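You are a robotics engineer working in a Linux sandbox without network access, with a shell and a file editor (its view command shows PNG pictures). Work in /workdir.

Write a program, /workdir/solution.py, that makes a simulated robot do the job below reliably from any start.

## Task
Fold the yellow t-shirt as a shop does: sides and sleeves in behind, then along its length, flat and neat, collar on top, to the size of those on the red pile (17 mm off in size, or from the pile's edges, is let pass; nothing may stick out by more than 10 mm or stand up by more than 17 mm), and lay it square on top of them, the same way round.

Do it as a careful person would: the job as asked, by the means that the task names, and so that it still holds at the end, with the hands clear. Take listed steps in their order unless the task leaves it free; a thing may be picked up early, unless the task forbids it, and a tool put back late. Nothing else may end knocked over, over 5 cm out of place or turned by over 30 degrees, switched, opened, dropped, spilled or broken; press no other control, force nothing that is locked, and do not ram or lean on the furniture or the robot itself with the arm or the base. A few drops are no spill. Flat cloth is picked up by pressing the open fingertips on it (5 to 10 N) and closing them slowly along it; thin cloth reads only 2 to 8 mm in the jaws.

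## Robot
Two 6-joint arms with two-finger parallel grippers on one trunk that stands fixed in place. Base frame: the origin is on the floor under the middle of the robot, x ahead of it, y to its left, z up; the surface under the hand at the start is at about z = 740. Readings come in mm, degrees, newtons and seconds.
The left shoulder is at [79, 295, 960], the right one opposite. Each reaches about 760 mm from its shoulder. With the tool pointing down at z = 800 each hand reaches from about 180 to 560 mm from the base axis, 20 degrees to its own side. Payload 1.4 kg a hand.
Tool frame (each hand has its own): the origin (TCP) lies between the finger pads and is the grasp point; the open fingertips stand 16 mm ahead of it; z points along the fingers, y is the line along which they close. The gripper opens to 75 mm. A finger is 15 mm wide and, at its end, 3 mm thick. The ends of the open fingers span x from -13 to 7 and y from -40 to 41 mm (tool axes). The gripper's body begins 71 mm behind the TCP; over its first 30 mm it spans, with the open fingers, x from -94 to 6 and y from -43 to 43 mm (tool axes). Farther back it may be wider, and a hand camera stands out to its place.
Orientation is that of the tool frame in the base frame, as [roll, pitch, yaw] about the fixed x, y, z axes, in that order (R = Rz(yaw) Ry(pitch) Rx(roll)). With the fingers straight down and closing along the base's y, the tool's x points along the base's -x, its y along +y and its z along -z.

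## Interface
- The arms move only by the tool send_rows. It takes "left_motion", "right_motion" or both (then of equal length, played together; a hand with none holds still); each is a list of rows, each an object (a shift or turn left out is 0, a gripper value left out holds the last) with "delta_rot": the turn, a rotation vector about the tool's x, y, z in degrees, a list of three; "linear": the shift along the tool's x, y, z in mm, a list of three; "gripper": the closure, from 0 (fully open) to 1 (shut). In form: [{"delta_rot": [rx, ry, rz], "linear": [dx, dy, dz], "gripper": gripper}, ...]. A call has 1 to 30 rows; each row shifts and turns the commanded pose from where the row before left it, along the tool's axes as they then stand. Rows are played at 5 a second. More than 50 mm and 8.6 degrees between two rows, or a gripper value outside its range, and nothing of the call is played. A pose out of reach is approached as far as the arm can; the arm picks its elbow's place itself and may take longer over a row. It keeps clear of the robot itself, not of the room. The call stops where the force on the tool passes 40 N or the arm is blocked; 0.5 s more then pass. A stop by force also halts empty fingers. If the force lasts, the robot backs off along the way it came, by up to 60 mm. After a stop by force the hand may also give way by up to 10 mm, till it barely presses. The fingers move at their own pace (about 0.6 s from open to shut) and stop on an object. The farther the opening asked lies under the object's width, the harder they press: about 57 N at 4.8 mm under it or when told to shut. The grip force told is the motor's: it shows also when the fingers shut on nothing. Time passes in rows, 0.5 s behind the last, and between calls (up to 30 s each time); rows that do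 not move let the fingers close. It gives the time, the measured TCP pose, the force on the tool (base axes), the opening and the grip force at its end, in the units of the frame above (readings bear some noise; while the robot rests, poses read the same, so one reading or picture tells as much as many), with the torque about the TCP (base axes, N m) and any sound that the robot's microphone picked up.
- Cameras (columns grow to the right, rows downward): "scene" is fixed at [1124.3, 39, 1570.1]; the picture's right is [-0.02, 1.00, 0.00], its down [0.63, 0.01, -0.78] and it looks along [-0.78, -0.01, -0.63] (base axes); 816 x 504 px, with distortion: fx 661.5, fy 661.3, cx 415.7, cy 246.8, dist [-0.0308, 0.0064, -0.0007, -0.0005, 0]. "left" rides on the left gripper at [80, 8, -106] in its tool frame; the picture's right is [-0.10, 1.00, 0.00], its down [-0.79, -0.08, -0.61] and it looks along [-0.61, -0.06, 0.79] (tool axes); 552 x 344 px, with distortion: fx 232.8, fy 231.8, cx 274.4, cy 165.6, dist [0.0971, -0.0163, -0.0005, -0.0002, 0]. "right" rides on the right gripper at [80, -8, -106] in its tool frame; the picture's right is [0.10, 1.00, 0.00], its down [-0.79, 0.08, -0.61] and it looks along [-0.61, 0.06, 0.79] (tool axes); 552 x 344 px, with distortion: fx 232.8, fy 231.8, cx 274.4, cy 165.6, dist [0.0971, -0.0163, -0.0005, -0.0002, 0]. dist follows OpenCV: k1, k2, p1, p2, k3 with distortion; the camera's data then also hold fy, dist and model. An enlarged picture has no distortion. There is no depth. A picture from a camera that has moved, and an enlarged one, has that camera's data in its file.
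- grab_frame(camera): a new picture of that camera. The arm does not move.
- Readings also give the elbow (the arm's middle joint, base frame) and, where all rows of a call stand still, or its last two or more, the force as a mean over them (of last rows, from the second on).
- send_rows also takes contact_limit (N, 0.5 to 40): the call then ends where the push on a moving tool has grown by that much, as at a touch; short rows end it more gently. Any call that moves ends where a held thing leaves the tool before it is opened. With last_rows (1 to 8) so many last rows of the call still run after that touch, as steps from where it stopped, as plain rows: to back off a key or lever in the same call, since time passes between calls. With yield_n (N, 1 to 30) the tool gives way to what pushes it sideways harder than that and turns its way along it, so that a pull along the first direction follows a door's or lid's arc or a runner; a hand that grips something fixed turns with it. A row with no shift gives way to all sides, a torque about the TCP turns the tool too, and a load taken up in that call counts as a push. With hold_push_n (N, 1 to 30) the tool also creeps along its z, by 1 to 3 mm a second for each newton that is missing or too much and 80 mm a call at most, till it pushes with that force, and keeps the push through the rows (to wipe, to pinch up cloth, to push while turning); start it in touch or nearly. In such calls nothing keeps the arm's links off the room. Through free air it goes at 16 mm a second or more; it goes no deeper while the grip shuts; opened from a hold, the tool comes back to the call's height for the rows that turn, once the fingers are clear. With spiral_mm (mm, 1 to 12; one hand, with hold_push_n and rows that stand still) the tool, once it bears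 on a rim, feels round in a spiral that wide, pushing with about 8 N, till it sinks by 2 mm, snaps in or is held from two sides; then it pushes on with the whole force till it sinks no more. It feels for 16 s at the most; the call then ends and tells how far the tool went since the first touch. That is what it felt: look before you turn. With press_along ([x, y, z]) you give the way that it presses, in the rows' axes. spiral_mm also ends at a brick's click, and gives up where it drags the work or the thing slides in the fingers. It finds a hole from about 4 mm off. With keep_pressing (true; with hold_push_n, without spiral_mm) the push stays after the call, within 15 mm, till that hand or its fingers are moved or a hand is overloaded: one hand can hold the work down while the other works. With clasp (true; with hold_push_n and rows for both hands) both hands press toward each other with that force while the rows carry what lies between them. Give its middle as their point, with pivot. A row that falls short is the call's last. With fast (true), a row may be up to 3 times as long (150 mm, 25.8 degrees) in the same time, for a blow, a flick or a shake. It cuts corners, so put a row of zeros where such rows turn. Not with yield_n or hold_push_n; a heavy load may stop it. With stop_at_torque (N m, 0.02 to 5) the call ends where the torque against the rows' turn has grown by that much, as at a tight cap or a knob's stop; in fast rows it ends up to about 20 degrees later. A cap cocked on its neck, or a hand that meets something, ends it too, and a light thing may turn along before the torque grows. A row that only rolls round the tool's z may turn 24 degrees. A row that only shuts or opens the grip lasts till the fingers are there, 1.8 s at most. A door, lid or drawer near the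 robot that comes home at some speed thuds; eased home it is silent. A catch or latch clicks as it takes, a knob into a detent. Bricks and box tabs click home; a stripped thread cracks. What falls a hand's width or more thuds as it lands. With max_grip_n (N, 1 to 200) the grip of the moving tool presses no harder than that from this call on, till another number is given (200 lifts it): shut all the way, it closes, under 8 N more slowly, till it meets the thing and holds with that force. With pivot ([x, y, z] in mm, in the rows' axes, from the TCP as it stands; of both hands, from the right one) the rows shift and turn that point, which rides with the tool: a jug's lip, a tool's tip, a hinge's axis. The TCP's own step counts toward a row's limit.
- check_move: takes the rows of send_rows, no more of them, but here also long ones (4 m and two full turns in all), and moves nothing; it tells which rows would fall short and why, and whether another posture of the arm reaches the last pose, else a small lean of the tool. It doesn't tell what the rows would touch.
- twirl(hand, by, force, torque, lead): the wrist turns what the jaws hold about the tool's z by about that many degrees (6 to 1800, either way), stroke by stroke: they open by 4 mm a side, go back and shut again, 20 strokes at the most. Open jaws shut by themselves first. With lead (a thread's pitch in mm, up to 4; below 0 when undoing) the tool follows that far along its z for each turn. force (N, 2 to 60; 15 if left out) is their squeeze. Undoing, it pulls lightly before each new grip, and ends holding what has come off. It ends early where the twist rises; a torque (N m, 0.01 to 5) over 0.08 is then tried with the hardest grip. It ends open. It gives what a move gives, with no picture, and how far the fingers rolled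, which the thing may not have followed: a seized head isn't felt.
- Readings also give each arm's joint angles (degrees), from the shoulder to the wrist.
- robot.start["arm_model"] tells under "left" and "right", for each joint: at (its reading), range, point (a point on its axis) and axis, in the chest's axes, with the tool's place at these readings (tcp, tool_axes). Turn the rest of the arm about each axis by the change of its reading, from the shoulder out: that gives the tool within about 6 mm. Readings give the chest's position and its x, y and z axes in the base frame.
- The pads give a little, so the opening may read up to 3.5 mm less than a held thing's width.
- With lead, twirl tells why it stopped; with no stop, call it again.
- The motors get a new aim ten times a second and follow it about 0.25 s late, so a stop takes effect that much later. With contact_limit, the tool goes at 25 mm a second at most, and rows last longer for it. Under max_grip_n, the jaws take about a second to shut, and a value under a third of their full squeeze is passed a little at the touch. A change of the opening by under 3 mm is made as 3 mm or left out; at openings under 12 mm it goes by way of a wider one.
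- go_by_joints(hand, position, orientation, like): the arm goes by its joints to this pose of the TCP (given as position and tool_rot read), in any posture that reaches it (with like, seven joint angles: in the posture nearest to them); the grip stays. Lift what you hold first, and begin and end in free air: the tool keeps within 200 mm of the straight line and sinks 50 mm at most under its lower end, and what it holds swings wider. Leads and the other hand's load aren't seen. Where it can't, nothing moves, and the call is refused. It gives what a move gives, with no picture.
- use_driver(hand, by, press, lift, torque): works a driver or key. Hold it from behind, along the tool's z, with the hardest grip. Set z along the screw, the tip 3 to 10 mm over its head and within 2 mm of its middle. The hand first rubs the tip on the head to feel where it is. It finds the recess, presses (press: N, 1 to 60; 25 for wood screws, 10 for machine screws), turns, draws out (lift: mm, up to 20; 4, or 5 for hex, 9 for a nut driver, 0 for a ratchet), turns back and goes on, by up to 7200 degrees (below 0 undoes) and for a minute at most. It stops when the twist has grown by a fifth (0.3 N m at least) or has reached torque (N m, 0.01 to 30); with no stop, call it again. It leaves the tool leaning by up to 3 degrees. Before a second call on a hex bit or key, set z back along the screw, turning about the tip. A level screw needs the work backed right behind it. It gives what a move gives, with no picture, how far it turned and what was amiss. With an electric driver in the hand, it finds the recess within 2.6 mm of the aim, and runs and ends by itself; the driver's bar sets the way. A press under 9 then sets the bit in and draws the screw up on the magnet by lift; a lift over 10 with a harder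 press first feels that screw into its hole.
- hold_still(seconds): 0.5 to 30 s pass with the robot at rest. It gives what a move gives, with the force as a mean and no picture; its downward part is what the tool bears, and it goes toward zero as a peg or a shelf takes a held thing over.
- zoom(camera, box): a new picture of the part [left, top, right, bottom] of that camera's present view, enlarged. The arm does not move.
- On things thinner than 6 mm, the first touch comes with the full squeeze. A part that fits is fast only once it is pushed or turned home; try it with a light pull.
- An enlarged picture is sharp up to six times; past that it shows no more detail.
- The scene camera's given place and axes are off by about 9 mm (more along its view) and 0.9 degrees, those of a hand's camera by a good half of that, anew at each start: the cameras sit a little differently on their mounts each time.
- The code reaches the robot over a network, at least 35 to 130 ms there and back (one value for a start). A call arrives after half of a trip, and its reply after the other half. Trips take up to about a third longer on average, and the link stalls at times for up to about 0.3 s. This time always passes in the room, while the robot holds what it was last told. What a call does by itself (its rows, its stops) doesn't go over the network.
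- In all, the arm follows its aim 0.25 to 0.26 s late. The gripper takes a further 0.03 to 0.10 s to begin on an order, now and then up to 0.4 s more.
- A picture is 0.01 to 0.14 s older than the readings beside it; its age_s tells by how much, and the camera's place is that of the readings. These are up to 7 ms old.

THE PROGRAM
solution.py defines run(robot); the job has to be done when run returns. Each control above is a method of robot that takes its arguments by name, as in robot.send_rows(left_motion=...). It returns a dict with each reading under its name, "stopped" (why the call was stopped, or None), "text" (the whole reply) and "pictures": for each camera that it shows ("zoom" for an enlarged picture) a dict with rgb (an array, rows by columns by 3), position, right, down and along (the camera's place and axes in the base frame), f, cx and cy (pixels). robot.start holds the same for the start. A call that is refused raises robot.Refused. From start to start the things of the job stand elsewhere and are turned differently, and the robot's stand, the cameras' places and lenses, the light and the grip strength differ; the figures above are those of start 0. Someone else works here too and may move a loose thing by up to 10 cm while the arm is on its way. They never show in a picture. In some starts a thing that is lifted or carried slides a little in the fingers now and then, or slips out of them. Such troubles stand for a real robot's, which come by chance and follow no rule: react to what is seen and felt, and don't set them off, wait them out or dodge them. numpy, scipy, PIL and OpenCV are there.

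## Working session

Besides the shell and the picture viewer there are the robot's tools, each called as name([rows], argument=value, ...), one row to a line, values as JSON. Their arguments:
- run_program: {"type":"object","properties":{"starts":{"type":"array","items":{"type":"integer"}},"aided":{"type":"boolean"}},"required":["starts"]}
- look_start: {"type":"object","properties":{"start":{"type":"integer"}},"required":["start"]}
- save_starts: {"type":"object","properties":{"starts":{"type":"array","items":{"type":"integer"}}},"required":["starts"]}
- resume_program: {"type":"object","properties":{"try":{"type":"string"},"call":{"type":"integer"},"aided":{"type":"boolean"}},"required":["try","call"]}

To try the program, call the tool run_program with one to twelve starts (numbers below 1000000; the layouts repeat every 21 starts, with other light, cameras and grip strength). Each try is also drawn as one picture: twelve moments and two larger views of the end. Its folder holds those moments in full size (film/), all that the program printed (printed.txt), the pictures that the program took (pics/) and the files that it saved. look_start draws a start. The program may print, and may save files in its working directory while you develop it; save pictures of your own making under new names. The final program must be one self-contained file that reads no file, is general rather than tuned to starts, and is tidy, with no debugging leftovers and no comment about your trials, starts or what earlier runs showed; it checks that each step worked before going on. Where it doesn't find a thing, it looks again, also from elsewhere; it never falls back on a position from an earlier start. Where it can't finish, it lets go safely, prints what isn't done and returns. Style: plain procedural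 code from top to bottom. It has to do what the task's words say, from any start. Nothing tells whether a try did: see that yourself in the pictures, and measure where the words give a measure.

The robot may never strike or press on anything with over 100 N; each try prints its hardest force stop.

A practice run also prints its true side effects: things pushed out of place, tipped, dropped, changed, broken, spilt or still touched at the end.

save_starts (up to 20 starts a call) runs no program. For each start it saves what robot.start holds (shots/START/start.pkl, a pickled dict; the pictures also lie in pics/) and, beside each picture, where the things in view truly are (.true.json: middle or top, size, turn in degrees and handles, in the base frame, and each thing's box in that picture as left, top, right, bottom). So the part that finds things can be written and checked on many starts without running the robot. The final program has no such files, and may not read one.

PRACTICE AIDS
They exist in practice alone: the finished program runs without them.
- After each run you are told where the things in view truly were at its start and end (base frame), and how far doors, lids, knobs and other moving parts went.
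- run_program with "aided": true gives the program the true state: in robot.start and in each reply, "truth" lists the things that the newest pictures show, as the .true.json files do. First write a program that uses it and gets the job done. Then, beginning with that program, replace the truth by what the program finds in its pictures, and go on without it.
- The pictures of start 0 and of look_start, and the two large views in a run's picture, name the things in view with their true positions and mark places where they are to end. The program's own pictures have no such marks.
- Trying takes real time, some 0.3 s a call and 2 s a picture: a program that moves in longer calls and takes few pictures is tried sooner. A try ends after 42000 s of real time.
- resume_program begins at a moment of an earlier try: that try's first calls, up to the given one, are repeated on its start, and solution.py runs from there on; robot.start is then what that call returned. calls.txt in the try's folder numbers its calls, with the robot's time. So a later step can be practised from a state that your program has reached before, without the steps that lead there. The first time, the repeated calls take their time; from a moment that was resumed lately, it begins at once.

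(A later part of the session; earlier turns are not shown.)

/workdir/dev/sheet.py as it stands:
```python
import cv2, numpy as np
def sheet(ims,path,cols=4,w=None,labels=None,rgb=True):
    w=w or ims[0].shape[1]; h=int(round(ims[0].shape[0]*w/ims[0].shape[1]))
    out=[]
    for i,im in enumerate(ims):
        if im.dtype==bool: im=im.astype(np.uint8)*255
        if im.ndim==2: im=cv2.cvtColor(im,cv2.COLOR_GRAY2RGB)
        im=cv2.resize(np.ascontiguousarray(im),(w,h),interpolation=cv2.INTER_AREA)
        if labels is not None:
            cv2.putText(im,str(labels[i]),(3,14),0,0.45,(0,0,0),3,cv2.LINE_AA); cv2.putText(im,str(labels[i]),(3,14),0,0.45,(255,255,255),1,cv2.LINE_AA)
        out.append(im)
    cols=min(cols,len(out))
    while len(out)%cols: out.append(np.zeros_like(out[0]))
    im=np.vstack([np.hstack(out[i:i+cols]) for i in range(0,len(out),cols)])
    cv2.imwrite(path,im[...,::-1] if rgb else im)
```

View /workdir/runs/030_start23/film.png

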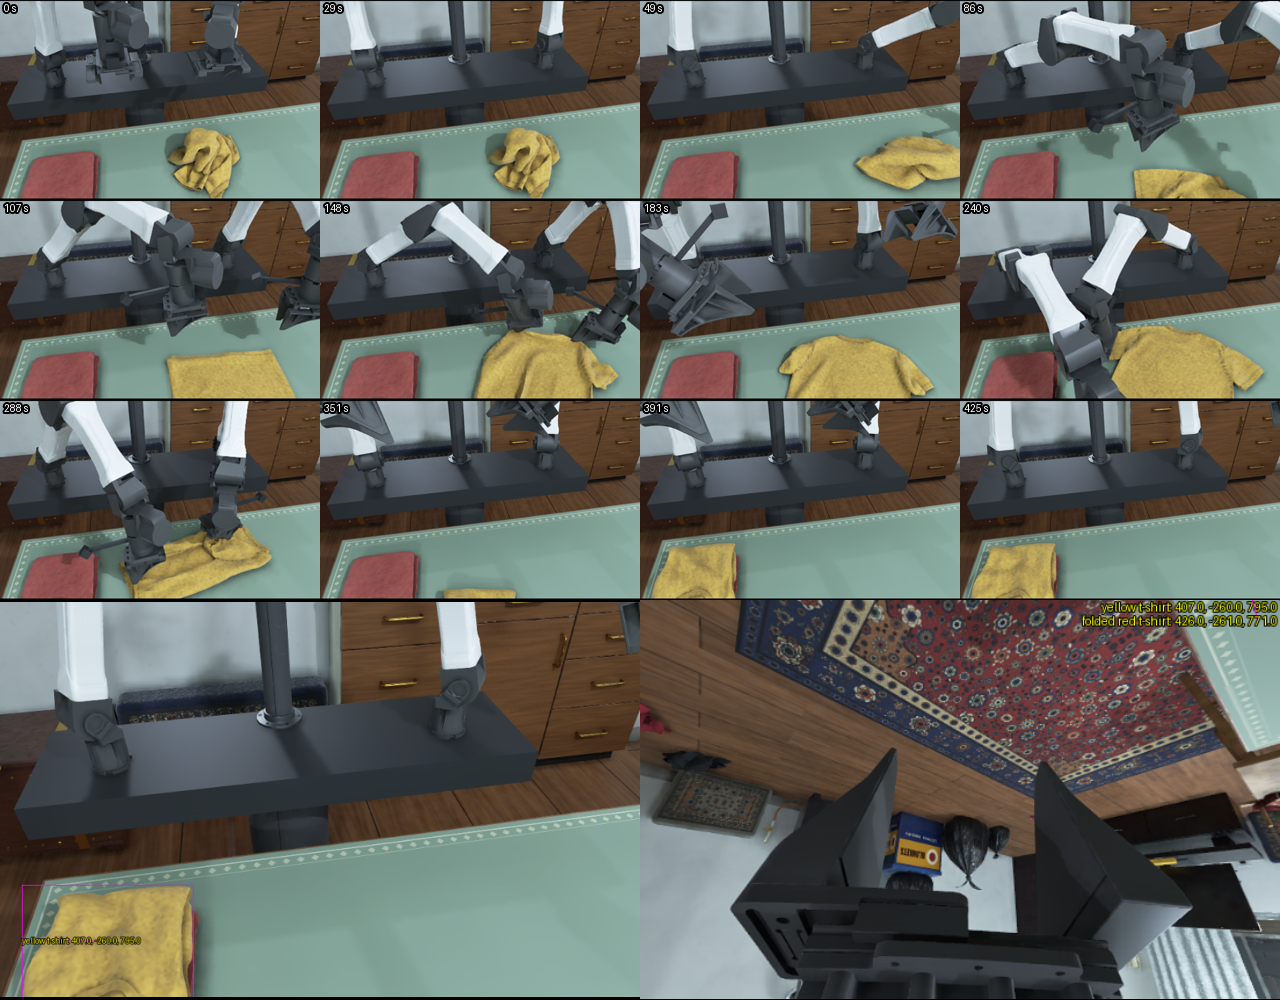

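```bash
cd /workdir/dev; for s in 23 24 25 27 28 31 42 43 47 54 55; do echo == $s; grep -E "VERDICT|true corners|HEIGHTS|FOLDED|SPOILT|DONE" ../runs/030_start$s/printed.txt | cut -c1-220; done
```

```text
== 23
FOLDED [ 382.1  119.5 -256. ] [427.5 175.9] out 7.5 in -15.0 ('neck', array([208.1,  -2.3]))
FOLDED [ 454.8   -4.5 -186.4] [425.4 179.3] out 6.8 in -19.3 ('neck', array([202.9,   1. ]))
FOLDED [ 450.3   -4.9 -186. ] [429.5 180.4] out 9.2 in -17.5 ('neck', array([205.8,   5.5]))
FOLDED [583.  -22.9  -6. ] [225.  185.4] out 3.7 in -20.0 ('neck', array([106.5,  -9. ]))
FOLDED [ 415.9 -263.5   -3.2] [223.3 189.1] out 8.7 in -13.3 ('neck', array([105.1, -13.6]))
FOLDED [ 421.4 -260.8    0.1] [224.8 192.5] out 4.9 in -17.6 ('neck', array([101.6,  -9.4]))
HEIGHTS n 6047 median 24.0 p99 38.0 max 40.0 at [-70.7 -39.9] true 43.0
FOLDED [ 421.1 -261.2   -0.1] [224.5 193.2] out 4.8 in -18.3 ('neck', array([101.9, -10.6]))
HEIGHTS n 5980 median 24.0 p99 32.0 max 32.0 at [-102.7  -78.4] true 38.0
VERDICT size [0.6 9.1] corners [-4.1  2.1 -4.7 -0.  -2.8 -9.1 -2.2 -6.9] out 4.8 red 0
   true corners [-107.9  -91.8   78.9  -82.3   89.6   99.2 -109.2   89.2] neck [97.3 -7.6] top 38.0
DONE
== 24
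FOLDED [ 536.7 -148.2 -242. ] [429.8 176.1] out 4.8 in -14.7 ('neck', array([203.7,   3.3]))
FOLDED [ 517.5 -120.4 -170.8] [429.7 176.9] out 4.0 in -13.3 ('neck', array([205.5,   2.8]))
FOLDED [659.3 -92.3   5. ] [233.3 186.2] out 18.9 in -18.8 ('neck', array([100.8, -14.5]))
FOLDED [ 552.  -407.5  -39.4] [231.9 182.5] out 21.1 in -16.9 ('neck', array([102.1, -12.5]))
FOLDED [ 255.5 -497.9  -36. ] [229.3 185.5] out 12.9 in -21.9 ('neck', array([100. , -17.6]))
FOLDED [ 254.2 -498.8  -36.7] [227.5 181.4] out 17.8 in -15.3 ('neck', array([101.1, -12.2]))
FOLDED [ 259.3 -497.2  -36.2] [230.5 189.3] out 8.4 in -16.2 ('neck', array([100.1, -12. ]))
FOLDED [ 263.2 -496.2  -41.7] [233.7 189.8] out 8.4 in -16.6 ('neck', array([101.4,  -7.3]))
HEIGHTS n 3685 median 24.0 p99 40.0 max 42.0 at [-107.2  -61.3] true 43.0
FOLDED [ 261.2 -495.5  -41.7] [234.9 189.2] out 9.8 in -16.5 ('neck', array([102.5,  -7.1]))
HEIGHTS n 3652 median 22.0 p99 30.0 max 36.0 at [-113.2  -56. ] true 33.0
FOLDED [ 261.3 -496.1  -41.7] [236.8 188.7] out 9.3 in -16.9 ('neck', array([102.7,  -7.5]))
HEIGHTS n 2800 median 20.0 p99 28.0 max 30.0 at [-114.6  -44.5] true 33.0
VERDICT size [10.1  7.5] corners [ 2.6 -1.1 -7.4 -0.8 -7.7 -8.3  2.3 -8.6] out 9.3 red 0
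DONE
== 25
SPOILT a side is not folded in straight
FOLDED [578.2 110.7  41. ] [430.1 179.9] out 3.2 in -14.8 ('neck', array([208.9,  -6.2]))
FOLDED [498.7  21.6 173.7] [432.  181.8] out 4.2 in -16.1 ('neck', array([203.9,  -9.2]))
FOLDED [495.6  21.9 173.8] [431.9 183. ] out 3.9 in -16.5 ('neck', array([205.7,  -7.8]))
FOLDED [615.3  14.3 354.6] [217. 182.] out 4.6 in -22.4 ('neck', array([27.1, 40.4]))
FOLDED [539.9 -17.4 375.7] [211.1 181.1] out 6.8 in -17.6 ('neck', array([30.4, 41.7]))
FOLDED [534.6 -24.9 374. ] [210.2 178.9] out 6.5 in -16.1 ('neck', array([34. , 39.8]))
FOLDED [ 441.5 -303.1   13.4] [210.3 182.7] out 5.8 in -13.5 ('neck', array([78.3, 50.3]))
HEIGHTS n 5042 median 30.0 p99 40.0 max 42.0 at [60.5 70.1] true 51.0
FOLDED [ 442.1 -305.3   15.5] [212.8 187.8] out 4.5 in -15.9 ('neck', array([78.2, 50.2]))
FOLDED [ 439.6 -300.     9.4] [212.7 186.4] out 12.3 in -16.5 ('neck', array([74.8, 57.6]))
FOLDED [ 441.8 -299.1   10.4] [217.3 187.5] out 17.3 in -19.2 ('neck', array([66.5, 68.3]))
HEIGHTS n 6040 median 30.0 p99 42.0 max 42.0 at [-36.6 -12.1] true 44.0
FOLDED [ 440.3 -299.9   10.1] [212.8 187.9] out 13.1 in -16.5 ('neck', array([69.2, 64.8]))
HEIGHTS n 6684 median 26.0 p99 32.0 max 32.0 at [-50.6 -87.8] true 44.0
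VERDICT size [-10.7   2.5] corners [  1.9  -9.4  12.9   2.5   2.4   0.2  -8.6 -11.7] out 13.1 red 0
   true corners [-106.9  -81.6   59.5 -100.4   91.6   90.5  -88.6   99.4] neck [72.2 58.3] top 44.0
SPOILT cloth sticks out the collar is not on top
FOLDED [573.7  75.9  25.9] [435.3 171.8] out 6.6 in -19.7 ('neck', array([203.3,   1.3]))
FOLDED [494.7  61.6 166. ] [436.1 172.6] out 5.4 in -21.7 ('neck', array([204.,   3.]))
FOLDED [621.5  30.8 347.1] [229.1 176.6] out 1.8 in -18.2 ('neck', array([102.8,  -2.9]))
FOLDED [536.9 -17.8 371.3] [227.2 178.6] out 2.4 in -14.9 ('neck', array([104.4,  -3.8]))
FOLDED [ 450.9 -315.8    4.6] [221.2 185.6] out 5.1 in -19.6 ('neck', array([97.6, -9. ]))
FOLDED [ 441.5 -308.7   12.3] [213.6 191.2] out 10.9 in -13.8 ('neck', array([99.2,  6.8]))
FOLDED [ 438.5 -301.3   17.1] [210.9 199.4] out 14.7 in -14.1 ('neck', array([96.1, 11.6]))
FOLDED [ 436.7 -300.1   14.8] [212.5 198.2] out 15.1 in -14.8 ('neck', array([98. , 13.5]))
HEIGHTS n 6844 median 28.0 p99 38.0 max 40.0 at [  9.2 -67.4] true 42.0
FOLDED [ 436.9 -302.9   15.1] [216.  201.3] out 13.7 in -15.0 ('neck', array([99.6, 15.4]))
FOLDED [ 439.4 -297.6   15. ] [213.7 207.7] out 14.3 in -14.0 ('neck', array([97.8, 18.8]))
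HEIGHTS n 6730 median 26.0 p99 42.0 max 44.0 at [-64.9  -7.5] true 45.0
FOLDED [ 438.7 -298.3   16.8] [217.7 209.1] out 13.2 in -16.3 ('neck', array([99.3, 16.4]))
FOLDED [ 433.7 -292.8   11.6] [224.  210.3] out 14.4 in -20.0 ('neck', array([96.7, 21.9]))
HEIGHTS n 8156 median 26.0 p99 34.0 max 36.0 at [-73.9 -63.4] true 34.0
VERDICT size [ 4.  23.6] corners [  2.2  11.9  -1.7  19.8  -9.1  -3.6  -5.2 -11.5] out 14.4 red 0
   true corners [-113.   -77.    83.   -97.    75.4  108.   -99.3  102. ] neck [91.4 23.6] top 34.0
SPOILT it is not of the pile's size it is not square on the pile cloth sticks out
== 27
FOLDED [ 404.4  128.1 -266. ] [426.8 179. ] out 4.1 in -15.1 ('neck', array([210.5,   1.8]))
FOLDED [ 497.8   -5.9 -177.1] [432.4 176.1] out 5.8 in -16.2 ('neck', array([208.2,   2.6]))
FOLDED [646.1   4.7   4.2] [229.1 180.7] out 6.9 in -18.5 ('neck', array([102.6,  -8.3]))
FOLDED [ 397.9 -282.2   -2.7] [223.  188.4] out 5.9 in -20.5 ('neck', array([102.6,  -9.9]))
FOLDED [ 402.5 -263.1    5.4] [224.3 185.5] out 5.1 in -19.0 ('neck', array([102.4,  -6.5]))
HEIGHTS n 6517 median 26.0 p99 38.0 max 38.0 at [-81.3 -87.2] true 42.0
FOLDED [ 402.3 -265.6    5.6] [226.3 188.4] out 5.6 in -20.6 ('neck', array([101.4,  -8.3]))
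HEIGHTS n 6250 median 24.0 p99 30.0 max 32.0 at [-101.5  -86.6] true 33.0
VERDICT size [5.6 3.6] corners [ -1.1   1.   -6.5  -7.3   0.3 -10.8   5.8  -2.6] out 5.6 red 0
   true corners [-108.6 -103.5   85.8  -82.6   93.8   89.2 -108.9   80.8] neck [98.8 -7.2] top 33.0
DONE
== 28
FOLDED [557.1  58.5  28.9] [431.5 175.6] out 15.9 in -21.7 ('neck', array([199.4,   3.6]))
FOLDED [476.4 102.  158.7] [430.4 172.8] out 13.7 in -18.4 ('neck', array([198.2,   7.7]))
FOLDED [474.2 102.5 159.4] [430.6 178. ] out 13.8 in -16.9 ('neck', array([201. ,   8.8]))
FOLDED [611.5  56.3 348.6] [228.8 184.8] out 3.8 in -25.1 ('neck', array([ 97.7, -21.4]))
FOLDED [669.5 -92.1 355.6] [229.3 181.8] out 5.8 in -22.8 ('neck', array([101.3, -19.2]))
FOLDED [ 451.  -361.9    6.2] [237.3 192.3] out 16.4 in -15.3 ('neck', array([106.6, -18.7]))
FOLDED [ 452.6 -354.4    0.3] [239.7 196.1] out 14.2 in -19.1 ('neck', array([108.4, -12.1]))
FOLDED [ 453.7 -356.    -1.1] [243.4 193.2] out 16.0 in -17.6 ('neck', array([108.7, -21.9]))
HEIGHTS n 6412 median 22.0 p99 30.0 max 34.0 at [-9.9 70.3] true 40.0
FOLDED [ 454.4 -355.9   -1.7] [243.8 192.1] out 14.3 in -18.2 ('neck', array([108.2, -21. ]))
HEIGHTS n 6239 median 22.0 p99 30.0 max 30.0 at [-90.9 -32.8] true 34.0
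VERDICT size [17.9  7.4] corners [ 8.1  8.1 -9.9  4.4 -7.  -2.9 11.   0.8] out 14.3 red 0
SPOILT it is not of the pile's size cloth sticks out
FOLDED [554.7 126.6  42.9] [427.4 181.5] out 4.2 in -17.8 ('neck', array([201.5,  -1.2]))
FOLDED [477.7 103.1 159.6] [430.4 179. ] out 5.3 in -16.6 ('neck', array([198.2,   5.5]))
FOLDED [475.  103.7 161.1] [428.7 179.8] out 8.8 in -16.6 ('neck', array([198.7,   3.4]))
FOLDED [606.6  60.2 341.6] [229.9 183.8] out 2.6 in -19.0 ('neck', array([99.1,  7.4]))
FOLDED [608.1 -99.  355.7] [230.2 181.5] out 1.7 in -18.6 ('neck', array([99.7,  6.6]))
FOLDED [ 456.9 -367.1   -9.7] [223.  189.3] out 6.3 in -15.4 ('neck', array([103.8,  -1.3]))
FOLDED [ 456.6 -360.9   -4.5] [224.3 191.3] out 8.3 in -12.0 ('neck', array([104.,   9.]))
HEIGHTS n 4249 median 24.0 p99 34.0 max 36.0 at [ -1.3 -64.4] true 41.0
FOLDED [ 456.1 -362.4   -4.7] [225.5 192.9] out 7.8 in -11.5 ('neck', array([105.4,  11. ]))
HEIGHTS n 6198 median 24.0 p99 30.0 max 30.0 at [ -0.6 -82. ] true 35.0
VERDICT size [1.9 8.3] corners [  7.2  -4.4   5.4   4.5  -2.3  -3.6  -0.5 -12.6] out 7.8 red 0
DONE
== 31
FOLDED [ 391.1  132.2 -265.8] [432.9 186.5] out 9.3 in -18.6 ('neck', array([210.9,   6.6]))
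FOLDED [ 450.   -18.4 -168.7] [435.9 187.4] out 3.2 in -23.7 ('neck', array([211.1,  10.4]))
FOLDED [565.2   8.2   9.3] [219.2 203.2] out 6.4 in -16.9 ('neck', array([88.7, -7.6]))
FOLDED [ 395.8 -316.7   15.7] [218.4 210.3] out 4.2 in -17.4 ('neck', array([102.9, -11.5]))
FOLDED [ 402.3 -311.7   15.8] [218.1 209.9] out 7.7 in -20.3 ('neck', array([102.8,  -6.6]))
FOLDED [ 394.2 -308.4   14.5] [222.4 211.3] out 11.5 in -19.4 ('neck', array([106.9,  -5.5]))
HEIGHTS n 3552 median 16.0 p99 26.0 max 28.0 at [58.  96.4] true 43.0
VERDICT size [ 1.8 23.7] corners [ -3.2  12.7  -5.   10.7  -3.1 -12.9  -1.3 -11. ] out 11.5 red 0
   true corners [-110.8  -97.1   81.6  -98.7   93.1   79.9 -100.7   92.1] neck [102.4  -2.8] top 43.0
SPOILT it is not of the pile's size cloth sticks out
SPOILT a side is not folded in
FOLDED [ 387.1  123.6 -261.9] [427.1 184.3] out 13.1 in -14.9 ('neck', array([209.3,  -8.5]))
FOLDED [ 456.   -18.6 -167.2] [429.6 186.1] out 9.2 in -14.2 ('neck', array([207.7,  -6.8]))
FOLDED [575.1  12.4  13.3] [223.8 194.9] out 1.6 in -16.8 ('neck', array([107.4,   7.1]))
FOLDED [ 397.2 -323.6    9.2] [219.  197.8] out 3.3 in -15.0 ('neck', array([103.8,   4. ]))
FOLDED [ 398.5 -310.3   16.2] [223.3 201.3] out 3.9 in -18.6 ('neck', array([103.4,  17.1]))
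HEIGHTS n 6376 median 26.0 p99 32.0 max 36.0 at [-67.7  79. ] true 40.0
FOLDED [ 396.5 -309.2   17.8] [222.3 204.1] out 2.9 in -18.0 ('neck', array([105.4,  12.5]))
FOLDED [ 394.5 -305.7   16. ] [224. 206.] out 4.3 in -18.4 ('neck', array([102.9,  16. ]))
HEIGHTS n 4964 median 22.0 p99 28.0 max 42.0 at [-104.4   23.7] true 34.0
FOLDED [ 393.3 -305.4   15.9] [226.3 207.4] out 3.8 in -18.4 ('neck', array([103.9,  15.6]))
HEIGHTS n 4974 median 20.0 p99 28.0 max 30.0 at [-18.5 -85.3] true 34.0
VERDICT size [ 4.2 20.2] corners [-3.5 16.2 -7.6 10.3 -2.1 -9.9  1.9 -3.9] out 3.8 red 0
   true corners [-115.2  -86.1   69.4 -100.4   74.4  111.5 -107.7  100.3] neck [99.1 22.1] top 34.0
SPOILT it is not of the pile's size it is not square on the pile
== 42
FOLDED [ 394.4  204.  -100.6] [425.9 180.7] out 6.6 in -19.4 ('neck', array([199.4, -11. ]))
FOLDED [ 455.5  123.2 -172.4] [420.2 187.5] out 8.7 in -18.3 ('neck', array([196.5,  -4.7]))
FOLDED [616.4 148.2   8.9] [242.7 192.7] out 4.7 in -30.3 ('neck', array([106.6,  24.6]))
FOLDED [553.  105.9  44.2] [245.9 190.1] out 7.0 in -27.7 ('neck', array([105.1,  27.8]))
FOLDED [ 621.9 -186.1   57. ] [245.6 201.3] out 3.8 in -26.1 ('neck', array([108.4,  29.7]))
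FOLDED [ 636.6 -190.    49.7] [237.9 212. ] out 5.9 in -24.2 ('neck', array([106.2,  18.7]))
FOLDED [ 635.2 -190.    50.3] [240.  209.5] out 5.9 in -25.0 ('neck', array([105.7,  22.9]))
FOLDED [ 630.  -188.1   49. ] [239.7 208.1] out 6.1 in -26.7 ('neck', array([106.5,  30.1]))
HEIGHTS n 8117 median 26.0 p99 36.0 max 38.0 at [-10.7 -67.3] true 36.0
FOLDED [ 628.6 -190.    49.8] [242.8 207. ] out 6.8 in -26.7 ('neck', array([107.8,  28.9]))
FOLDED [ 623.2 -185.9   48.2] [241.8 210.9] out 8.0 in -26.2 ('neck', array([106.9,  28.8]))
HEIGHTS n 7828 median 24.0 p99 34.0 max 36.0 at [-108.4   57.8] true 32.0
FOLDED [ 621.3 -190.3   48.7] [238.2 207.2] out 8.3 in -25.8 ('neck', array([113.8,  28.5]))
HEIGHTS n 5879 median 20.0 p99 28.0 max 28.0 at [-116.8  -54.7] true 33.0
VERDICT size [19.9 15.7] corners [  1.4  12.6 -18.4   7.  -13.5  -8.6   6.3  -3. ] out 8.3 red 0
   true corners [-128.2  -69.    79.   -66.5   95.5  108.2 -105.3  116.5] neck [108.9  36.3] top 33.0
SPOILT it is not of the pile's size it is not square on the pile
FOLDED [ 497.6   73.  -141.9] [433.4 186.4] out 12.4 in -18.5 ('neck', array([207.7,  -6.8]))
FOLDED [ 439.1  112.7 -160.1] [433.9 178.1] out 13.0 in -19.8 ('neck', array([208.3,  -6.7]))
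FOLDED [558.5 160.9  22.4] [206.3 190.9] out 2.7 in -16.5 ('neck', array([67.7,  0.3]))
FOLDED [539.3 103.   43.1] [206.6 190.6] out 3.9 in -17.3 ('neck', array([65. , -0.5]))
FOLDED [ 629.2 -190.6   46.7] [219. 205.] out 4.7 in -22.8 ('neck', array([98.6, -1.6]))
HEIGHTS n 6515 median 30.0 p99 40.0 max 42.0 at [ 80.5 -58.7] true 41.0
FOLDED [ 629.1 -190.7   46.2] [219.4 204.4] out 4.1 in -22.3 ('neck', array([99.4, -0.1]))
HEIGHTS n 7574 median 26.0 p99 38.0 max 40.0 at [ 61.9 -87.4] true 37.0
FOLDED [ 628.8 -189.3   47.4] [219.2 206.4] out 5.7 in -24.4 ('neck', array([97.4,  1. ]))
HEIGHTS n 7447 median 26.0 p99 34.0 max 36.0 at [-71.6 -79.7] true 35.0
VERDICT size [-5.5  6.2] corners [-6.1  5.1 -0.6  0.6  3.7 -5.5 -1.9 -1. ] out 5.7 red 0
DONE
== 43
FOLDED [388.9  83.3 -93.1] [431.7 187.4] out 3.7 in -15.0 ('neck', array([205.7,  -1.6]))
FOLDED [ 472.9   66.7 -183.3] [432.7 182.3] out 7.7 in -15.2 ('neck', array([204.3,  -0.4]))
FOLDED [609.   59.   -2.5] [230.4 193.2] out 2.0 in -16.9 ('neck', array([104.2,  -2.5]))
FOLDED [ 703.7 -181.   -18.9] [230.4 195.9] out 3.7 in -18.3 ('neck', array([102.4,  -1.9]))
FOLDED [ 479.8 -377.8  -18.7] [223.2 200.4] out 5.1 in -18.6 ('neck', array([101.5, -12.3]))
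FOLDED [ 479.8 -375.8  -19.5] [222.4 196.6] out 2.2 in -15.7 ('neck', array([102. ,  -8.8]))
HEIGHTS n 6612 median 28.0 p99 36.0 max 38.0 at [ 24.9 -17.8] true 36.0
FOLDED [ 478.6 -376.6  -19. ] [226.6 198.6] out 4.9 in -14.8 ('neck', array([105.6,  -7.5]))
FOLDED [ 480.8 -375.   -18. ] [226.7 197. ] out 5.1 in -19.1 ('neck', array([103. ,  -2.4]))
HEIGHTS n 3697 median 24.0 p99 30.0 max 32.0 at [-82.2 -77.3] true 39.0
VERDICT size [-2.  11.9] corners [ -8.6   6.5  -6.5  -0.5  -0.4 -12.2  -2.5  -5.3] out 5.1 red 0
   true corners [  77.1  -88.7   90.6   84.1 -113.2   95.3 -120.3  -86.9] neck [91.1 -3.5] top 39.0
DONE
== 47
FOLDED [394.9 -93.2 -96.8] [431.5 187.4] out 4.5 in -14.8 ('neck', array([205.9,  -5.5]))
FOLDED [ 481.2  -37.2 -161.5] [428.4 187.2] out 3.4 in -16.8 ('neck', array([204.1,  -5.2]))
FOLDED [600.6  -0.3  19. ] [226.5 184.5] out 4.8 in -21.8 ('neck', array([99.3, 13.7]))
FOLDED [ 634.3 -211.5   10.4] [228.5 187.5] out 5.0 in -21.4 ('neck', array([96.7, 13.3]))
FOLDED [ 514.8 -515.2   15.4] [227.3 197. ] out 3.7 in -21.2 ('neck', array([95. , -2.2]))
FOLDED [ 514.1 -515.7   14.6] [223.8 197.8] out 4.5 in -20.3 ('neck', array([96.1,  0.4]))
FOLDED [ 522.5 -511.5   15.1] [228.4 195.2] out 4.4 in -24.5 ('neck', array([96.3, -5.7]))
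FOLDED [ 515.3 -505.7    9.2] [230.1 195.2] out 4.4 in -21.0 ('neck', array([96.5, -2.9]))
HEIGHTS n 7062 median 22.0 p99 56.0 max 60.0 at [-51.5 -33.6] true 40.0
FOLDED [ 513.2 -507.7    8.4] [230.6 193.9] out 4.5 in -22.0 ('neck', array([98.8, -0.7]))
HEIGHTS n 5546 median 22.0 p99 30.0 max 32.0 at [ 34.8 -74.3] true 34.0
VERDICT size [6.6 1.2] corners [ -2.7  -1.1  -9.2   3.3 -12.9   2.2  -6.4  -2.2] out 4.5 red 0
   true corners [-126.2  -82.3   69.4  -84.3  101.    88.8 -109.1   95.4] neck [90.1 -1.7] top 34.0
DONE
== 54
FOLDED [563.1  57.1  46.7] [422.4 185.2] out 7.0 in -20.3 ('neck', array([202.7,  -8.1]))
FOLDED [471.4  75.7 169.1] [406.2 187.4] out 10.7 in -21.1 ('neck', array([194. ,  -5.5]))
FOLDED [609.7  59.5 345.2] [231.6 218.2] out 6.5 in -29.6 ('neck', array([108.4,  -1.9]))
FOLDED [ 587.6 -112.4  367.9] [230.5 215.8] out 9.8 in -33.5 ('neck', array([109. ,  -2.6]))
FOLDED [ 475.  -408.    -3.8] [221.6 245. ] out 6.4 in -36.1 ('neck', array([109.8,  -7.7]))
SPOILT the shirt is not folded to the pile's size
FOLDED [392.   90.5 -86.8] [429.7 187.7] out 5.4 in -19.6 ('neck', array([204.5,  11.7]))
FOLDED [ 475.   -96.1 -169.8] [435.2 184.7] out 4.8 in -22.7 ('neck', array([202.9,   9.1]))
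FOLDED [601.5 -71.3   8.3] [226.2 196.1] out 1.6 in -21.4 ('neck', array([98.4, -1. ]))
FOLDED [ 468.8 -413.     7.8] [219.9 197.4] out 7.8 in -18.7 ('neck', array([ 95.4, -20.1]))
FOLDED [ 463.5 -406.1    7.2] [219.3 204.2] out 3.0 in -19.4 ('neck', array([ 96.8, -12.2]))
FOLDED [ 461.5 -405.4    8.4] [217.2 204.9] out 4.1 in -15.0 ('neck', array([99.5, -7.3]))
HEIGHTS n 6761 median 24.0 p99 36.0 max 36.0 at [ 12.1 -74.1] true 40.0
FOLDED [ 465.4 -406.3    7.9] [213.3 209.7] out 4.7 in -17.6 ('neck', array([98.7, -6.3]))
HEIGHTS n 4371 median 22.0 p99 70.0 max 70.0 at [-52.4 -27. ] true 32.0
FOLDED [ 462.5 -406.6    8.1] [218.6 207.6] out 4.3 in -17.9 ('neck', array([101.6,  -6.6]))
HEIGHTS n 5905 median 22.0 p99 30.0 max 32.0 at [ 40.4 -85.7] true 32.0
VERDICT size [-2.7 16.4] corners [  0.1   2.1   2.8   3.4   1.6 -13.   -1.  -14.2] out 4.3 red 0
SPOILT it is not of the pile's size
== 55
SPOILT a side is not folded in straight
FOLDED [ 430.2 -267.1  125.6] [418.3 168.4] out 6.8 in -13.2 ('neck', array([199.2,   1.4]))
FOLDED [ 436.3 -118.7   62.4] [413.  176.3] out 7.3 in -13.2 ('neck', array([199.5,   4.2]))
FOLDED [ 457.8 -100.8   55.9] [412.3 177. ] out 11.2 in -12.6 ('neck', array([199.6,   0.9]))
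FOLDED [ 444.5 -110.4   61.7] [413.6 176.6] out 11.5 in -13.9 ('neck', array([198.4,  -0.4]))
FOLDED [ 332.6 -316.9  239.7] [279.8 186.1] out 11.3 in -29.7 ('neck', array([128.6,  -7.8]))
FOLDED [ 359.4 -591.7  272.3] [280.3 190.7] out 7.0 in -25.8 ('neck', array([131.2,  -4.8]))
FOLDED [ 122.2 -526.8  -73.2] [248.6 219.3] out 12.5 in -34.7 ('neck', array([ 89.4, -71.1]))
SPOILT the shirt is not folded to the pile's size
SPOILT the shirt no longer lies flat
FOLDED [ 552.3 -230.5  -42. ] [426.1 166.2] out 3.7 in -18.5 ('neck', array([198.1,   6.7]))
FOLDED [ 459.3 -239.6 -119.1] [416.7 168.5] out 8.2 in -19.9 ('neck', array([197.1,   6.4]))
FOLDED [ 421.2 -242.2 -153.2] [409.8 164.3] out 10.8 in -13.4 ('neck', array([195.5,   2.9]))
FOLDED [675.8 -88.7  18.9] [276.5 199.1] out 20.7 in -22.5 ('neck', array([ 57.2, -22. ]))
SPOILT the shirt is not folded to the pile's size
```

```bash
cd /workdir/dev; cat show5.py; cat show3.py | head -40; cat parts/p6_pile.py
```

```text
"""show5.py run kind : before/after pairs of a kind of move"""
from dbg import *
import glob,os
from show import draw
from multiprocessing import Pool
opt=dict(a.split('=') for a in sys.argv[3:] if '=' in a); S=[a for a in sys.argv[3:] if '=' not in a]; N=int(opt.get('cols',8)); size=int(opt.get('size',660)); res=float(opt.get('res',3.3))
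runs=[f'{sys.argv[1]}_start{s}' for s in S] or sorted((os.path.basename(p) for p in glob.glob(f'/workdir/runs/{sys.argv[1]}_*')),key=lambda r:int(r.split('start')[1]))
def face(k):
    y=[t for t in k['truth'] or [] if 'yellow' in t['name']]
    if not y: return '?'
    c=np.array(y[0]['own_corners'])[:,:2]; n=np.array(y[0]['neck'][:2]); a=n-c[2:].mean(0); b=c[3]-c[2]
    return 'U' if a[0]*b[1]-a[1]*b[0]>0 else 'D'
def one(r):
    L=looks(r); row=[]
    for a,b in zip(L,L[1:]):
        if b[0]==sys.argv[2] and b[3]['marks'] and opt.get('from',face(a[3]))==face(a[3]):
            a=(a[0],a[1],a[2],dict(a[3],marks=b[3]['marks'][::2]))
            row+=[(draw(*l,size,res),f"{r.split('start')[1]} #{l[3]['n']} {l[0][:5]} {face(l[3])}") for l in (a,b)]
    return row
with Pool(2) as p: R=sum(p.map(one,runs),[])
sheet([a for a,_ in R],'/workdir/view/a.png',N,labels=[b for _,b in R])
"""show3.py run [starts] : the folding phases, one row for each attempt"""
from dbg import *
import glob,os
from show import draw
from multiprocessing import Pool
opt=dict(a.split('=') for a in sys.argv[2:] if '=' in a); S=[a for a in sys.argv[2:] if '=' not in a]; N=int(opt.get('cols',7)); size=int(opt.get('size',640)); res=float(opt.get('res',2.4))
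runs=[f'{sys.argv[1]}_start{s}' for s in S] or sorted((os.path.basename(p) for p in glob.glob(f'/workdir/runs/{sys.argv[1]}_*')),key=lambda r:int(r.split('start')[1]))
def one(r):
    L=looks(r); rows=[]; i=1; F=lambda i:i<len(L) and L[i][0].split()[0] in('side','slide','length') and L[i][3]['height']<40
    while i<len(L):
        if F(i):
            j=i
            while F(j): j+=1
            keep=[n for n in range(i-1,j) if n<i or L[n][3]['marks'] and 'missed' not in L[n][0]][:N]
            row=[(draw(*L[n],size,res),f"{r.split('start')[1]} #{L[n][3]['n']} {L[n][0]} "+''.join(f"h{t['top_z']-740:.0f}" for t in L[n][3]['truth'] or [] if 'yellow' in t['name'])) for n in keep]
            rows+=row+[(row[0][0]*0,'')]*(N-len(row)); i=j
        else: i+=1
    return rows
with Pool(2) as p: R=sum(p.map(one,runs),[])
sheet([a for a,_ in R],'/workdir/view/a.png',N,labels=[b for _,b in R])
# ---------------------------------------------------------------- onto the pile

HIGHEST = PILE_HEIGHT / 2 + 17                           # above the pile, for any part of the pack
BITE = 9.0                                               # a pinch so near the pack's edge takes all its layers
ALL_LAYERS = 4.4                                         # the least opening at which the jaws hold them all
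# Places on the pack's rim by which it can be nudged, in halves of its size.
NUDGE_GRIPS = np.array([[-1, y] for y in (-0.75, -0.4, 0, 0.4, 0.75)] + [[x, y] for x in (-0.5, -0.1, 0.35) for y in (-1, 1)])


def find_pack(bot, pose, level):
    """Look at the folded shirt, which should lie on a level near a pose; gives it with its pose and its size."""
    seen = find_shirt(bot, to_table(pose, corners_of(bot.pile.size + 40)), level + 12 - bot.table_z)
    pack = whole_thickness(bot, seen, 1, level)
    pose, size = measure_folded(pack, pose[2])
    dev_folded(bot, pack, pose, size)  #DEV
    if (size - bot.pile.size > [30, 30]).any() or (size - bot.pile.size < [-45, -22]).any():
        raise Spoilt("the shirt is not folded to the pile's size")
    return pack, pose, size


def tow_grips(bot, poses):
    """Where packs at these poses have to be pinched, in their own frame, so that they follow straight to the pile."""
    ahead, aside = from_table(bot.pile.pose, poses[:, :2]).T
    return np.c_[-5 - 60 * ahead / np.maximum(np.abs(aside), 1), -np.sign(aside) * (bot.pile.size[1] / 2 - BITE)]


def tow_cost(bot, poses):
    """Roughly how hard it is to draw packs at these poses onto the pile. They should lie beside it, a little ahead."""
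    grips = tow_grips(bot, poses)
    starts, ends = moved(poses, grips[:, :1], grips[:, 1:])[:, :2], to_table(bot.pile.pose, grips)
    reach = np.min([ease(pinching_room(bot, hand, starts, poses[:, 2] + 90) + 15, 735 - length(ends - bot.arms[hand].root[:2]))
                    for hand in HANDS], 0)
    gap = np.abs(from_table(bot.pile.pose, poses[:, :2])[:, 1]) - bot.pile.size[1]
    return reach + ((grips[:, 0] + 40) / 20) ** 2 + ((gap - 55) / 50) ** 2 + (wrap(poses[:, 2] - bot.pile.pose[2]) / 5) ** 2


def plan_tow(bot, pose, grip, dip):
    """The move by which a hand draws the pack up onto the pile, with the pinched side lifted clear of the pile's edge.

    The outer finger dips to the table to get under the lowest layer. The pack creeps toward its collar, which is allowed for.
    """
    start, end = to_table(pose, grip), to_table(bot.pile.pose, grip - [4, 0])
    total = max(length(end - start), 170)
    gone = np.r_[0, 0, np.linspace(15, total - 50, 6), total - np.array([31, 19, 7, 0])]
    heights = np.r_[-PILE_HEIGHT, -17, np.interp(gone[2:-4], [15, 55, 110, total - 50], [12, 42, 72, 85]), 81, 64, 42, 14]
    track = at_height(start + np.outer(gone / total, end - start), bot.pile.top + heights)
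    turns = wrap(bot.pile.pose[2] - pose[2]) * gone / total
    move = easiest(plan_move(bot, {hand: track}, {hand: pose[2] + 90 * np.sign(grip[1])}, turns, (12, 8), dip=dip) for hand in HANDS)
    move.kind, move.opening, move.force, move.follows, move.trim = "tow", 54.0, 9.0, np.eye(2), onto_marks
    move.strain += 0.7 * tow_cost(bot, pose[None])[0]
    return move


def tow_onto_pile(bot, pose):
    """Bring the pack, which lies near this pose, beside the pile and then onto it."""
    find_pile(bot)
    misses = 0
    for _ in range(8):
        pack, pose, size = find_pack(bot, pose, bot.table_z)
        pose = moved(pose, max(bot.pile.size[0] - size[0], 0) / 2)       # a collar that is turned up falls back on the way

        def plan_at(at):
            grip = grips_near(pack, pose, tow_grips(bot, at[None]) * [1, 1.3], BITE + 4 + 3 * misses)[0]
            move = plan_tow(bot, at, grip, 13 + 4 * misses)
            move.thinnest = max(ALL_LAYERS - 0.25 * misses ** 2, THINNEST)
            return move

        done, goal = try_move(bot, pack, pose, lambda poses: tow_cost(bot, poses), plan_at)
        if done:
            return
        misses, pose = misses + (done is not None), goal
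    raise Spoilt("the folded shirt is not on the pile")


def plan_nudge(bot, pack, pose, size):
    """The short pull at its rim that brings the pack most nearly square on the pile; None if none helps.

    Drawn at a grip, the pack turns as a trailer does, once the slack is taken up.
    """
    corners = corners_of(size)
    wanted = from_table(pose, to_table(bot.pile.pose, corners)) - corners
    pulls = np.mgrid[-70:71:2, -70:71:2].reshape(2, -1).T.astype(float)
    options = []
    for grip, place in zip(grips_near(pack, pose, size / 2 * NUDGE_GRIPS, BITE), NUDGE_GRIPS):
        turns = (grip[0] * pulls[:, 1] - grip[1] * pulls[:, 0]) / (85 ** 2 + length(grip) ** 2)
        left = wanted - pulls[:, None] - turns[:, None, None] * ((corners - grip)[:, ::-1] * [-1, 1])
        errors = np.sqrt((left ** 2).sum(-1).mean(1)) + 1000 * (unit(pulls) @ unit(grip) < 0.2)
        options.append((errors.min(), grip, pulls[errors.argmin()], 0 if place[0] == -1 else 90))
    for error, grip, pull, across in sorted(options, key=lambda option: option[0]):
        if error < 0.8 * np.sqrt((wanted ** 2).sum(1).mean()) and off_pile(bot, to_table(pose, grip)) < -8:
            start, end = to_table(pose, [grip, grip + pull + 5 * unit(pull)])
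            move = plan_draw(bot, [start], [end], bot.pile.top, pose[2] + across, wrap(bot.pile.pose[2] - pose[2]))
            move.kind, move.opening, move.trim = "nudge", 46.0, onto_marks
            dev_say("nudge", grip, pull, "left %.1f" % error, "strain %.1f" % move.strain)  #DEV
            if move.strain < 2 * EASY:
                return move


def heights_of(bot, pack, pose):
    """Points of the pack on the pile with their heights above it: where the pattern of the cloth agrees between the views."""
    def blur(layers, width):
        return ndimage.gaussian_filter(layers, (0, width, width)[-layers.ndim:])

    grid = to_table(pose, np.moveaxis(np.mgrid[-130:131:2, -110:111:2], 0, -1))
    places = np.array([view.told[0] for view in pack.views])
    views = [view for i, view in enumerate(pack.views) if (length(places[:i] - places[i]) > 60).all()]
    lights = [np.log(view.rgb[..., :2].mean(-1, dtype=np.float32) + 4) for view in views]
    levels, agreement = np.arange(0, 71, 2.0), []
    for z in levels:
        points = at_height(grid, bot.pile.top + z).astype(np.float32)
        seen = np.array([seen_at(bot, view, view.masks, points)[..., 1] > 127 for view in views], np.float32)
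        light = seen * [seen_at(bot, view, light, points) for view, light in zip(views, lights)]
        pattern = seen * (blur(light, 0.7) / (blur(seen, 0.7) + 1e-6) - blur(light, 3) / (blur(seen, 3) + 1e-6))
        pattern /= np.sqrt(blur(pattern ** 2, 5) + 1e-5)
        agreement.append(blur(pattern.sum(0) ** 2 - (pattern ** 2).sum(0), 5) / (blur(seen.sum(0) ** 2 - seen.sum(0), 5) + 0.5))
    sure = (np.max(agreement, 0) > 0.4) & (map_value(pack.distance, grid) < -8)
    heights = levels[np.argmax(agreement, 0)]
    patches, _ = ndimage.label(sure & (ndimage.morphological_gradient(heights, 3) < 9))
    kept = (patches > 0) & (np.bincount(patches.ravel())[patches] > 400)
    return at_height(grid[kept], heights[kept])


def pat(bot, place):
    """Press the half-open fingertips on the pack near a place, with both well inside its rim."""
    x, y = from_table(bot.pile.pose, place)
    jaws = 90 if bot.pile.size[0] / 2 - abs(x) < bot.pile.size[1] / 2 - abs(y) else 0
    inside = bot.pile.size / 2 - 20 - 15 * heading(jaws)
    track = at_height(to_table(bot.pile.pose, np.clip([[x, y]] * 2, -inside, inside)), bot.pile.top + np.array([4, 9]))
    move = easiest(plan_move(bot, {hand: track}, {hand: bot.pile.pose[2] + jaws}, np.zeros(2), (25, 30)) for hand in HANDS)
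    ways = move.strain < 2 * EASY and come_down(bot, move.paths, (45, 12), 40)
    dev_say("PAT", from_table(bot.pile.pose, place), "strain %.1f" % move.strain)  #DEV
    if ways:
        (hand, path), = move.paths.items()
        play(bot, {hand: ways[hand] + [path[0]] + [pushing(bot.arms[hand], path[0], [0, 0, -force]) for force in (3, 6, 6)]}, speed=200)
        regain_aim(bot)
        play(bot, backed_off(bot, {hand: joints_now(bot, hand)}, (1, 40, 110)), speed=np.array([200, 200, 400]))


def peaks_of(points):
    """The places of the highest few of these points of the pack, where they stand up."""
    points, peaks = points[points[:, 2] > HIGHEST - 6], []
    while len(points) and len(peaks) < 3:
        top = points[points[:, 2] >= points[:, 2].max() - 2, :2]
        peaks.append(top[length(top - top.mean(0)).argmin()])
        points = points[length(points[:, :2] - peaks[-1]) > 50]
    return peaks


def off_corners(bot, pose, size):
    """How far the corners of a pack lie from those of the pile, at the most along or across it."""
    return np.abs(from_table(bot.pile.pose, to_table(pose, corners_of(size))) - corners_of(bot.pile.size)).max()


def faults_of(bot, pack, pose, size, points):
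    """What is amiss with the pack on the pile, of which these points of its top are known."""
    corners = from_table(bot.pile.pose, to_table(pose, corners_of(size)))  #DEV
    red = np.all([colour_map(bot, pack.views, 2, z) for z in (bot.table_z + 5, bot.pile.top)], 0) & (pack.distance > 22)
    checks = {"it is not of the pile's size": np.abs(size - bot.pile.size).max() > 15,
              "it is not square on the pile": off_corners(bot, pose, size) > 16 or red.sum() > 250,
              "cloth sticks out": off_box(from_table(pose, pack.outline), -size / 2, size / 2).max() > 10,
              "cloth stands up": (points[:, 2] > HIGHEST + 2).sum() > 20,
              "the collar is not on top": not shows_front(bot, pack, moved(pose, size[0] / 2 - 4), bot.pile.top + 15, 45, 0.03)}
    dev_verdict(bot, pack, pose, size, points, corners, red)  #DEV
    return [fault for fault, found in checks.items() if found]


def tidy_on_pile(bot):
    """Nudge the pack till it lies square on the pile, and pat it flat; gives what is then still amiss."""
    nudges = pats = 0
    while True:
        pack, pose, size = find_pack(bot, bot.pile.pose, bot.pile.top)
        off = np.abs(from_table(bot.pile.pose, to_table(pose, corners_of(size))) - corners_of(size)).max()
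        dev_say("ON PILE", from_table(bot.pile.pose, pose[:2]), "turn %.1f" % wrap(pose[2] - bot.pile.pose[2]), "size", size, "off %.1f" % off)  #DEV
        move = off > 7 and off_corners(bot, pose, size) > 13 and nudges < 6 and plan_nudge(bot, pack, pose, size)
        if move:
            carry_out(bot, move)
            nudges += 1
            continue
        points = heights_of(bot, pack, pose)
        dev_heights(bot, pose, points)  #DEV
        if pats == 2 or not peaks_of(points):
            return faults_of(bot, pack, pose, size, points)
        for peak in peaks_of(points):
            pat(bot, peak)
        pats += 1
```

```bash
cd /workdir/dev; cat show.py dbg.py | head -70; cat > show8.py <<'E'
"""show8.py run : the pack at each verdict, from above, with the pile's box"""
from dbg import *
import glob,os
from multiprocessing import Pool
import lib
runs=sorted((os.path.basename(p) for p in glob.glob(f'/workdir/runs/{sys.argv[1]}_*')),key=lambda r:int(r.split('start')[1]))
E
```

```text
"""show.py run [starts] : top-down pictures of all kept looks"""
from dbg import *
import glob,os
def draw(name,bot,views,k,size=760,res=2.0,centre=None):
    o=k['outline']; c=(o.max(0)+o.min(0))/2 if centre is None else centre
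    im=top_view(bot,[v for v in views if v.camera!='scene'] ,c,size,res).copy()
    for t in k.get('truth') or []:
        if 'yellow' in t['name'] and 'own_corners' in t:
            for p,col in zip(t['own_corners']+[t['neck']],[(0,0,255),(0,200,255),(255,0,0),(255,0,255),(255,255,255)]):
                cv2.circle(im,tuple(top_px(np.array(p),c,size,res).tolist()),3,col,1,cv2.LINE_AA)
    for line in k.get('lines',[]): cv2.polylines(im,[top_px(np.array(line),c,size,res)],False,(0,0,0),1,cv2.LINE_AA)
    for p in k.get('marks',[]): cv2.drawMarker(im,tuple(top_px(np.array(p),c,size,res).tolist()),(0,0,0),cv2.MARKER_CROSS,7)
    return im
if __name__=='__main__':
    ims=[];lab=[]; opt=dict(a.split('=') for a in sys.argv[2:] if '=' in a); S=[a for a in sys.argv[2:] if '=' not in a]
    runs=[r for a in sys.argv[1].split(',') for r in ([f'{a}_start{s}' for s in S] or sorted((os.path.basename(p) for p in glob.glob(f'/workdir/runs/{a}_*')),key=lambda r:int(r.split('start')[1].split('_')[0])))]
    for r in runs:
        for name,bot,views,k in eval('looks(r)[%s]'%opt.get('k',':')):
            ims.append(draw(name,bot,views,k,int(opt.get('size',700)),float(opt.get('res',2.2)))); lab.append(f"{r.split('start')[1]} #{k['n']} {name}")
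    sheet(ims,'/workdir/view/a.png',int(opt.get('cols',6)),labels=lab)
"""Development helpers: top-down pictures and replay of logged runs."""
import sys; sys.path.insert(0,'/workdir/dev')
from lib import *
from rec import *
from sheet import sheet
np.set_printoptions(precision=1,suppress=True,linewidth=220)
def top_grid(centre,size,res):
    g=np.mgrid[size/2:-size/2:-res,size/2:-size/2:-res]
    return np.moveaxis(g,0,-1)+centre
def top_px(p,centre,size,res): return np.round(((size/2-(np.asarray(p)[...,:2]-centre))/res)[...,::-1]).astype(np.int32)
def top_view(bot,views,centre,size=800,res=1.5,z=None):
    P=at_height(top_grid(centre,size,res),z or bot.table_z+4).astype('f4'); acc=0; W=1e-12
    for v in views:
        C,A=camera_pose(bot,v); d=P-C
        ok=np.ones(v.rgb.shape[:2],'u1')
        if v.camera in HANDS and 'dist' in v.lens: ok[gripper_mask(v.camera)]=0
        ok=np.pad(ok[1:-1,1:-1],1); known=cv2.morphologyEx(v.masks.max(2),cv2.MORPH_CLOSE,disk(4))>0
        w=np.minimum(cv2.distanceTransform(ok*known,cv2.DIST_L2,3)/10,1)**3+1e-6*ok
        w=seen_at(bot,v,w.astype('f4'),P)*(-d[...,2]/length(d))**16
        im=v.rgb.astype('f4')*np.exp([bot.casts[v.camera][0],0,bot.casts[v.camera][1]]).astype('f4')
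        g=v.masks[...,0]>0
        if g.sum()>500: im*=160/np.median(im[...,1][g])
        acc=acc+seen_at(bot,v,im,P)*w[...,None]; W=W+w
    return np.clip(acc/W[...,None],0,255).astype('u1')
def things(robot,name): return [t for t in robot.truth if name in t['name']]
class Replay:
    """Answers calls from a log, in order."""
    Refused=RuntimeError
    def __init__(s,run):
        s.L=[e for e in load('/workdir/runs/'+run) if not e[1].startswith('note')]; s.i=0; s.start=s._get()
    def _get(s):
        d=dict(s.L[s.i][3]); s.i+=1; d['pictures']={c:dec(p) for c,p in d['pictures'].items()}
        if d.get('truth'): s.truth=d['truth']
        return d
    def note(s,*a,**k): pass
    def __getattr__(s,name):
        def call(**k):
            assert s.L[s.i][1]==name,(s.i,s.L[s.i][1],name)
            return s._get()
        return call
def slim(bot):
    return {k:v for k,v in vars(bot).items() if k in('errors','arms','scene_errors','table','table_z','pile','mounts','casts','fingertips')}|{'lenses':{h:{k:v for k,v in l.items() if k!='rgb'} for h,l in bot.lenses.items()}}
def pack(views): return [{k:(cv2.imencode('.png',x,[cv2.IMWRITE_PNG_COMPRESSION,1])[1] if k=='rgb' else x) for k,x in vars(v).items() if k!='masks'} for v in views]
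def unpack(k):
    bot=SimpleNamespace(**k['bot']); views=[]
    for d in k['views']:
        v=SimpleNamespace(**d); v.rgb=cv2.imdecode(v.rgb,1); v.masks=colour_masks(v.rgb,bot.casts[v.camera]); views.append(v)
    return bot,views
def notes(run,name): return [(e[0],e[2]) for e in load('/workdir/runs/'+run) if e[1]=='note:'+name]
def start_no():
```

```bash
cd /workdir/dev; timeout 550 ./py show3.py 030 23 24 25 27 28 cols=8 res=2.8
```

```text
(no output)
```

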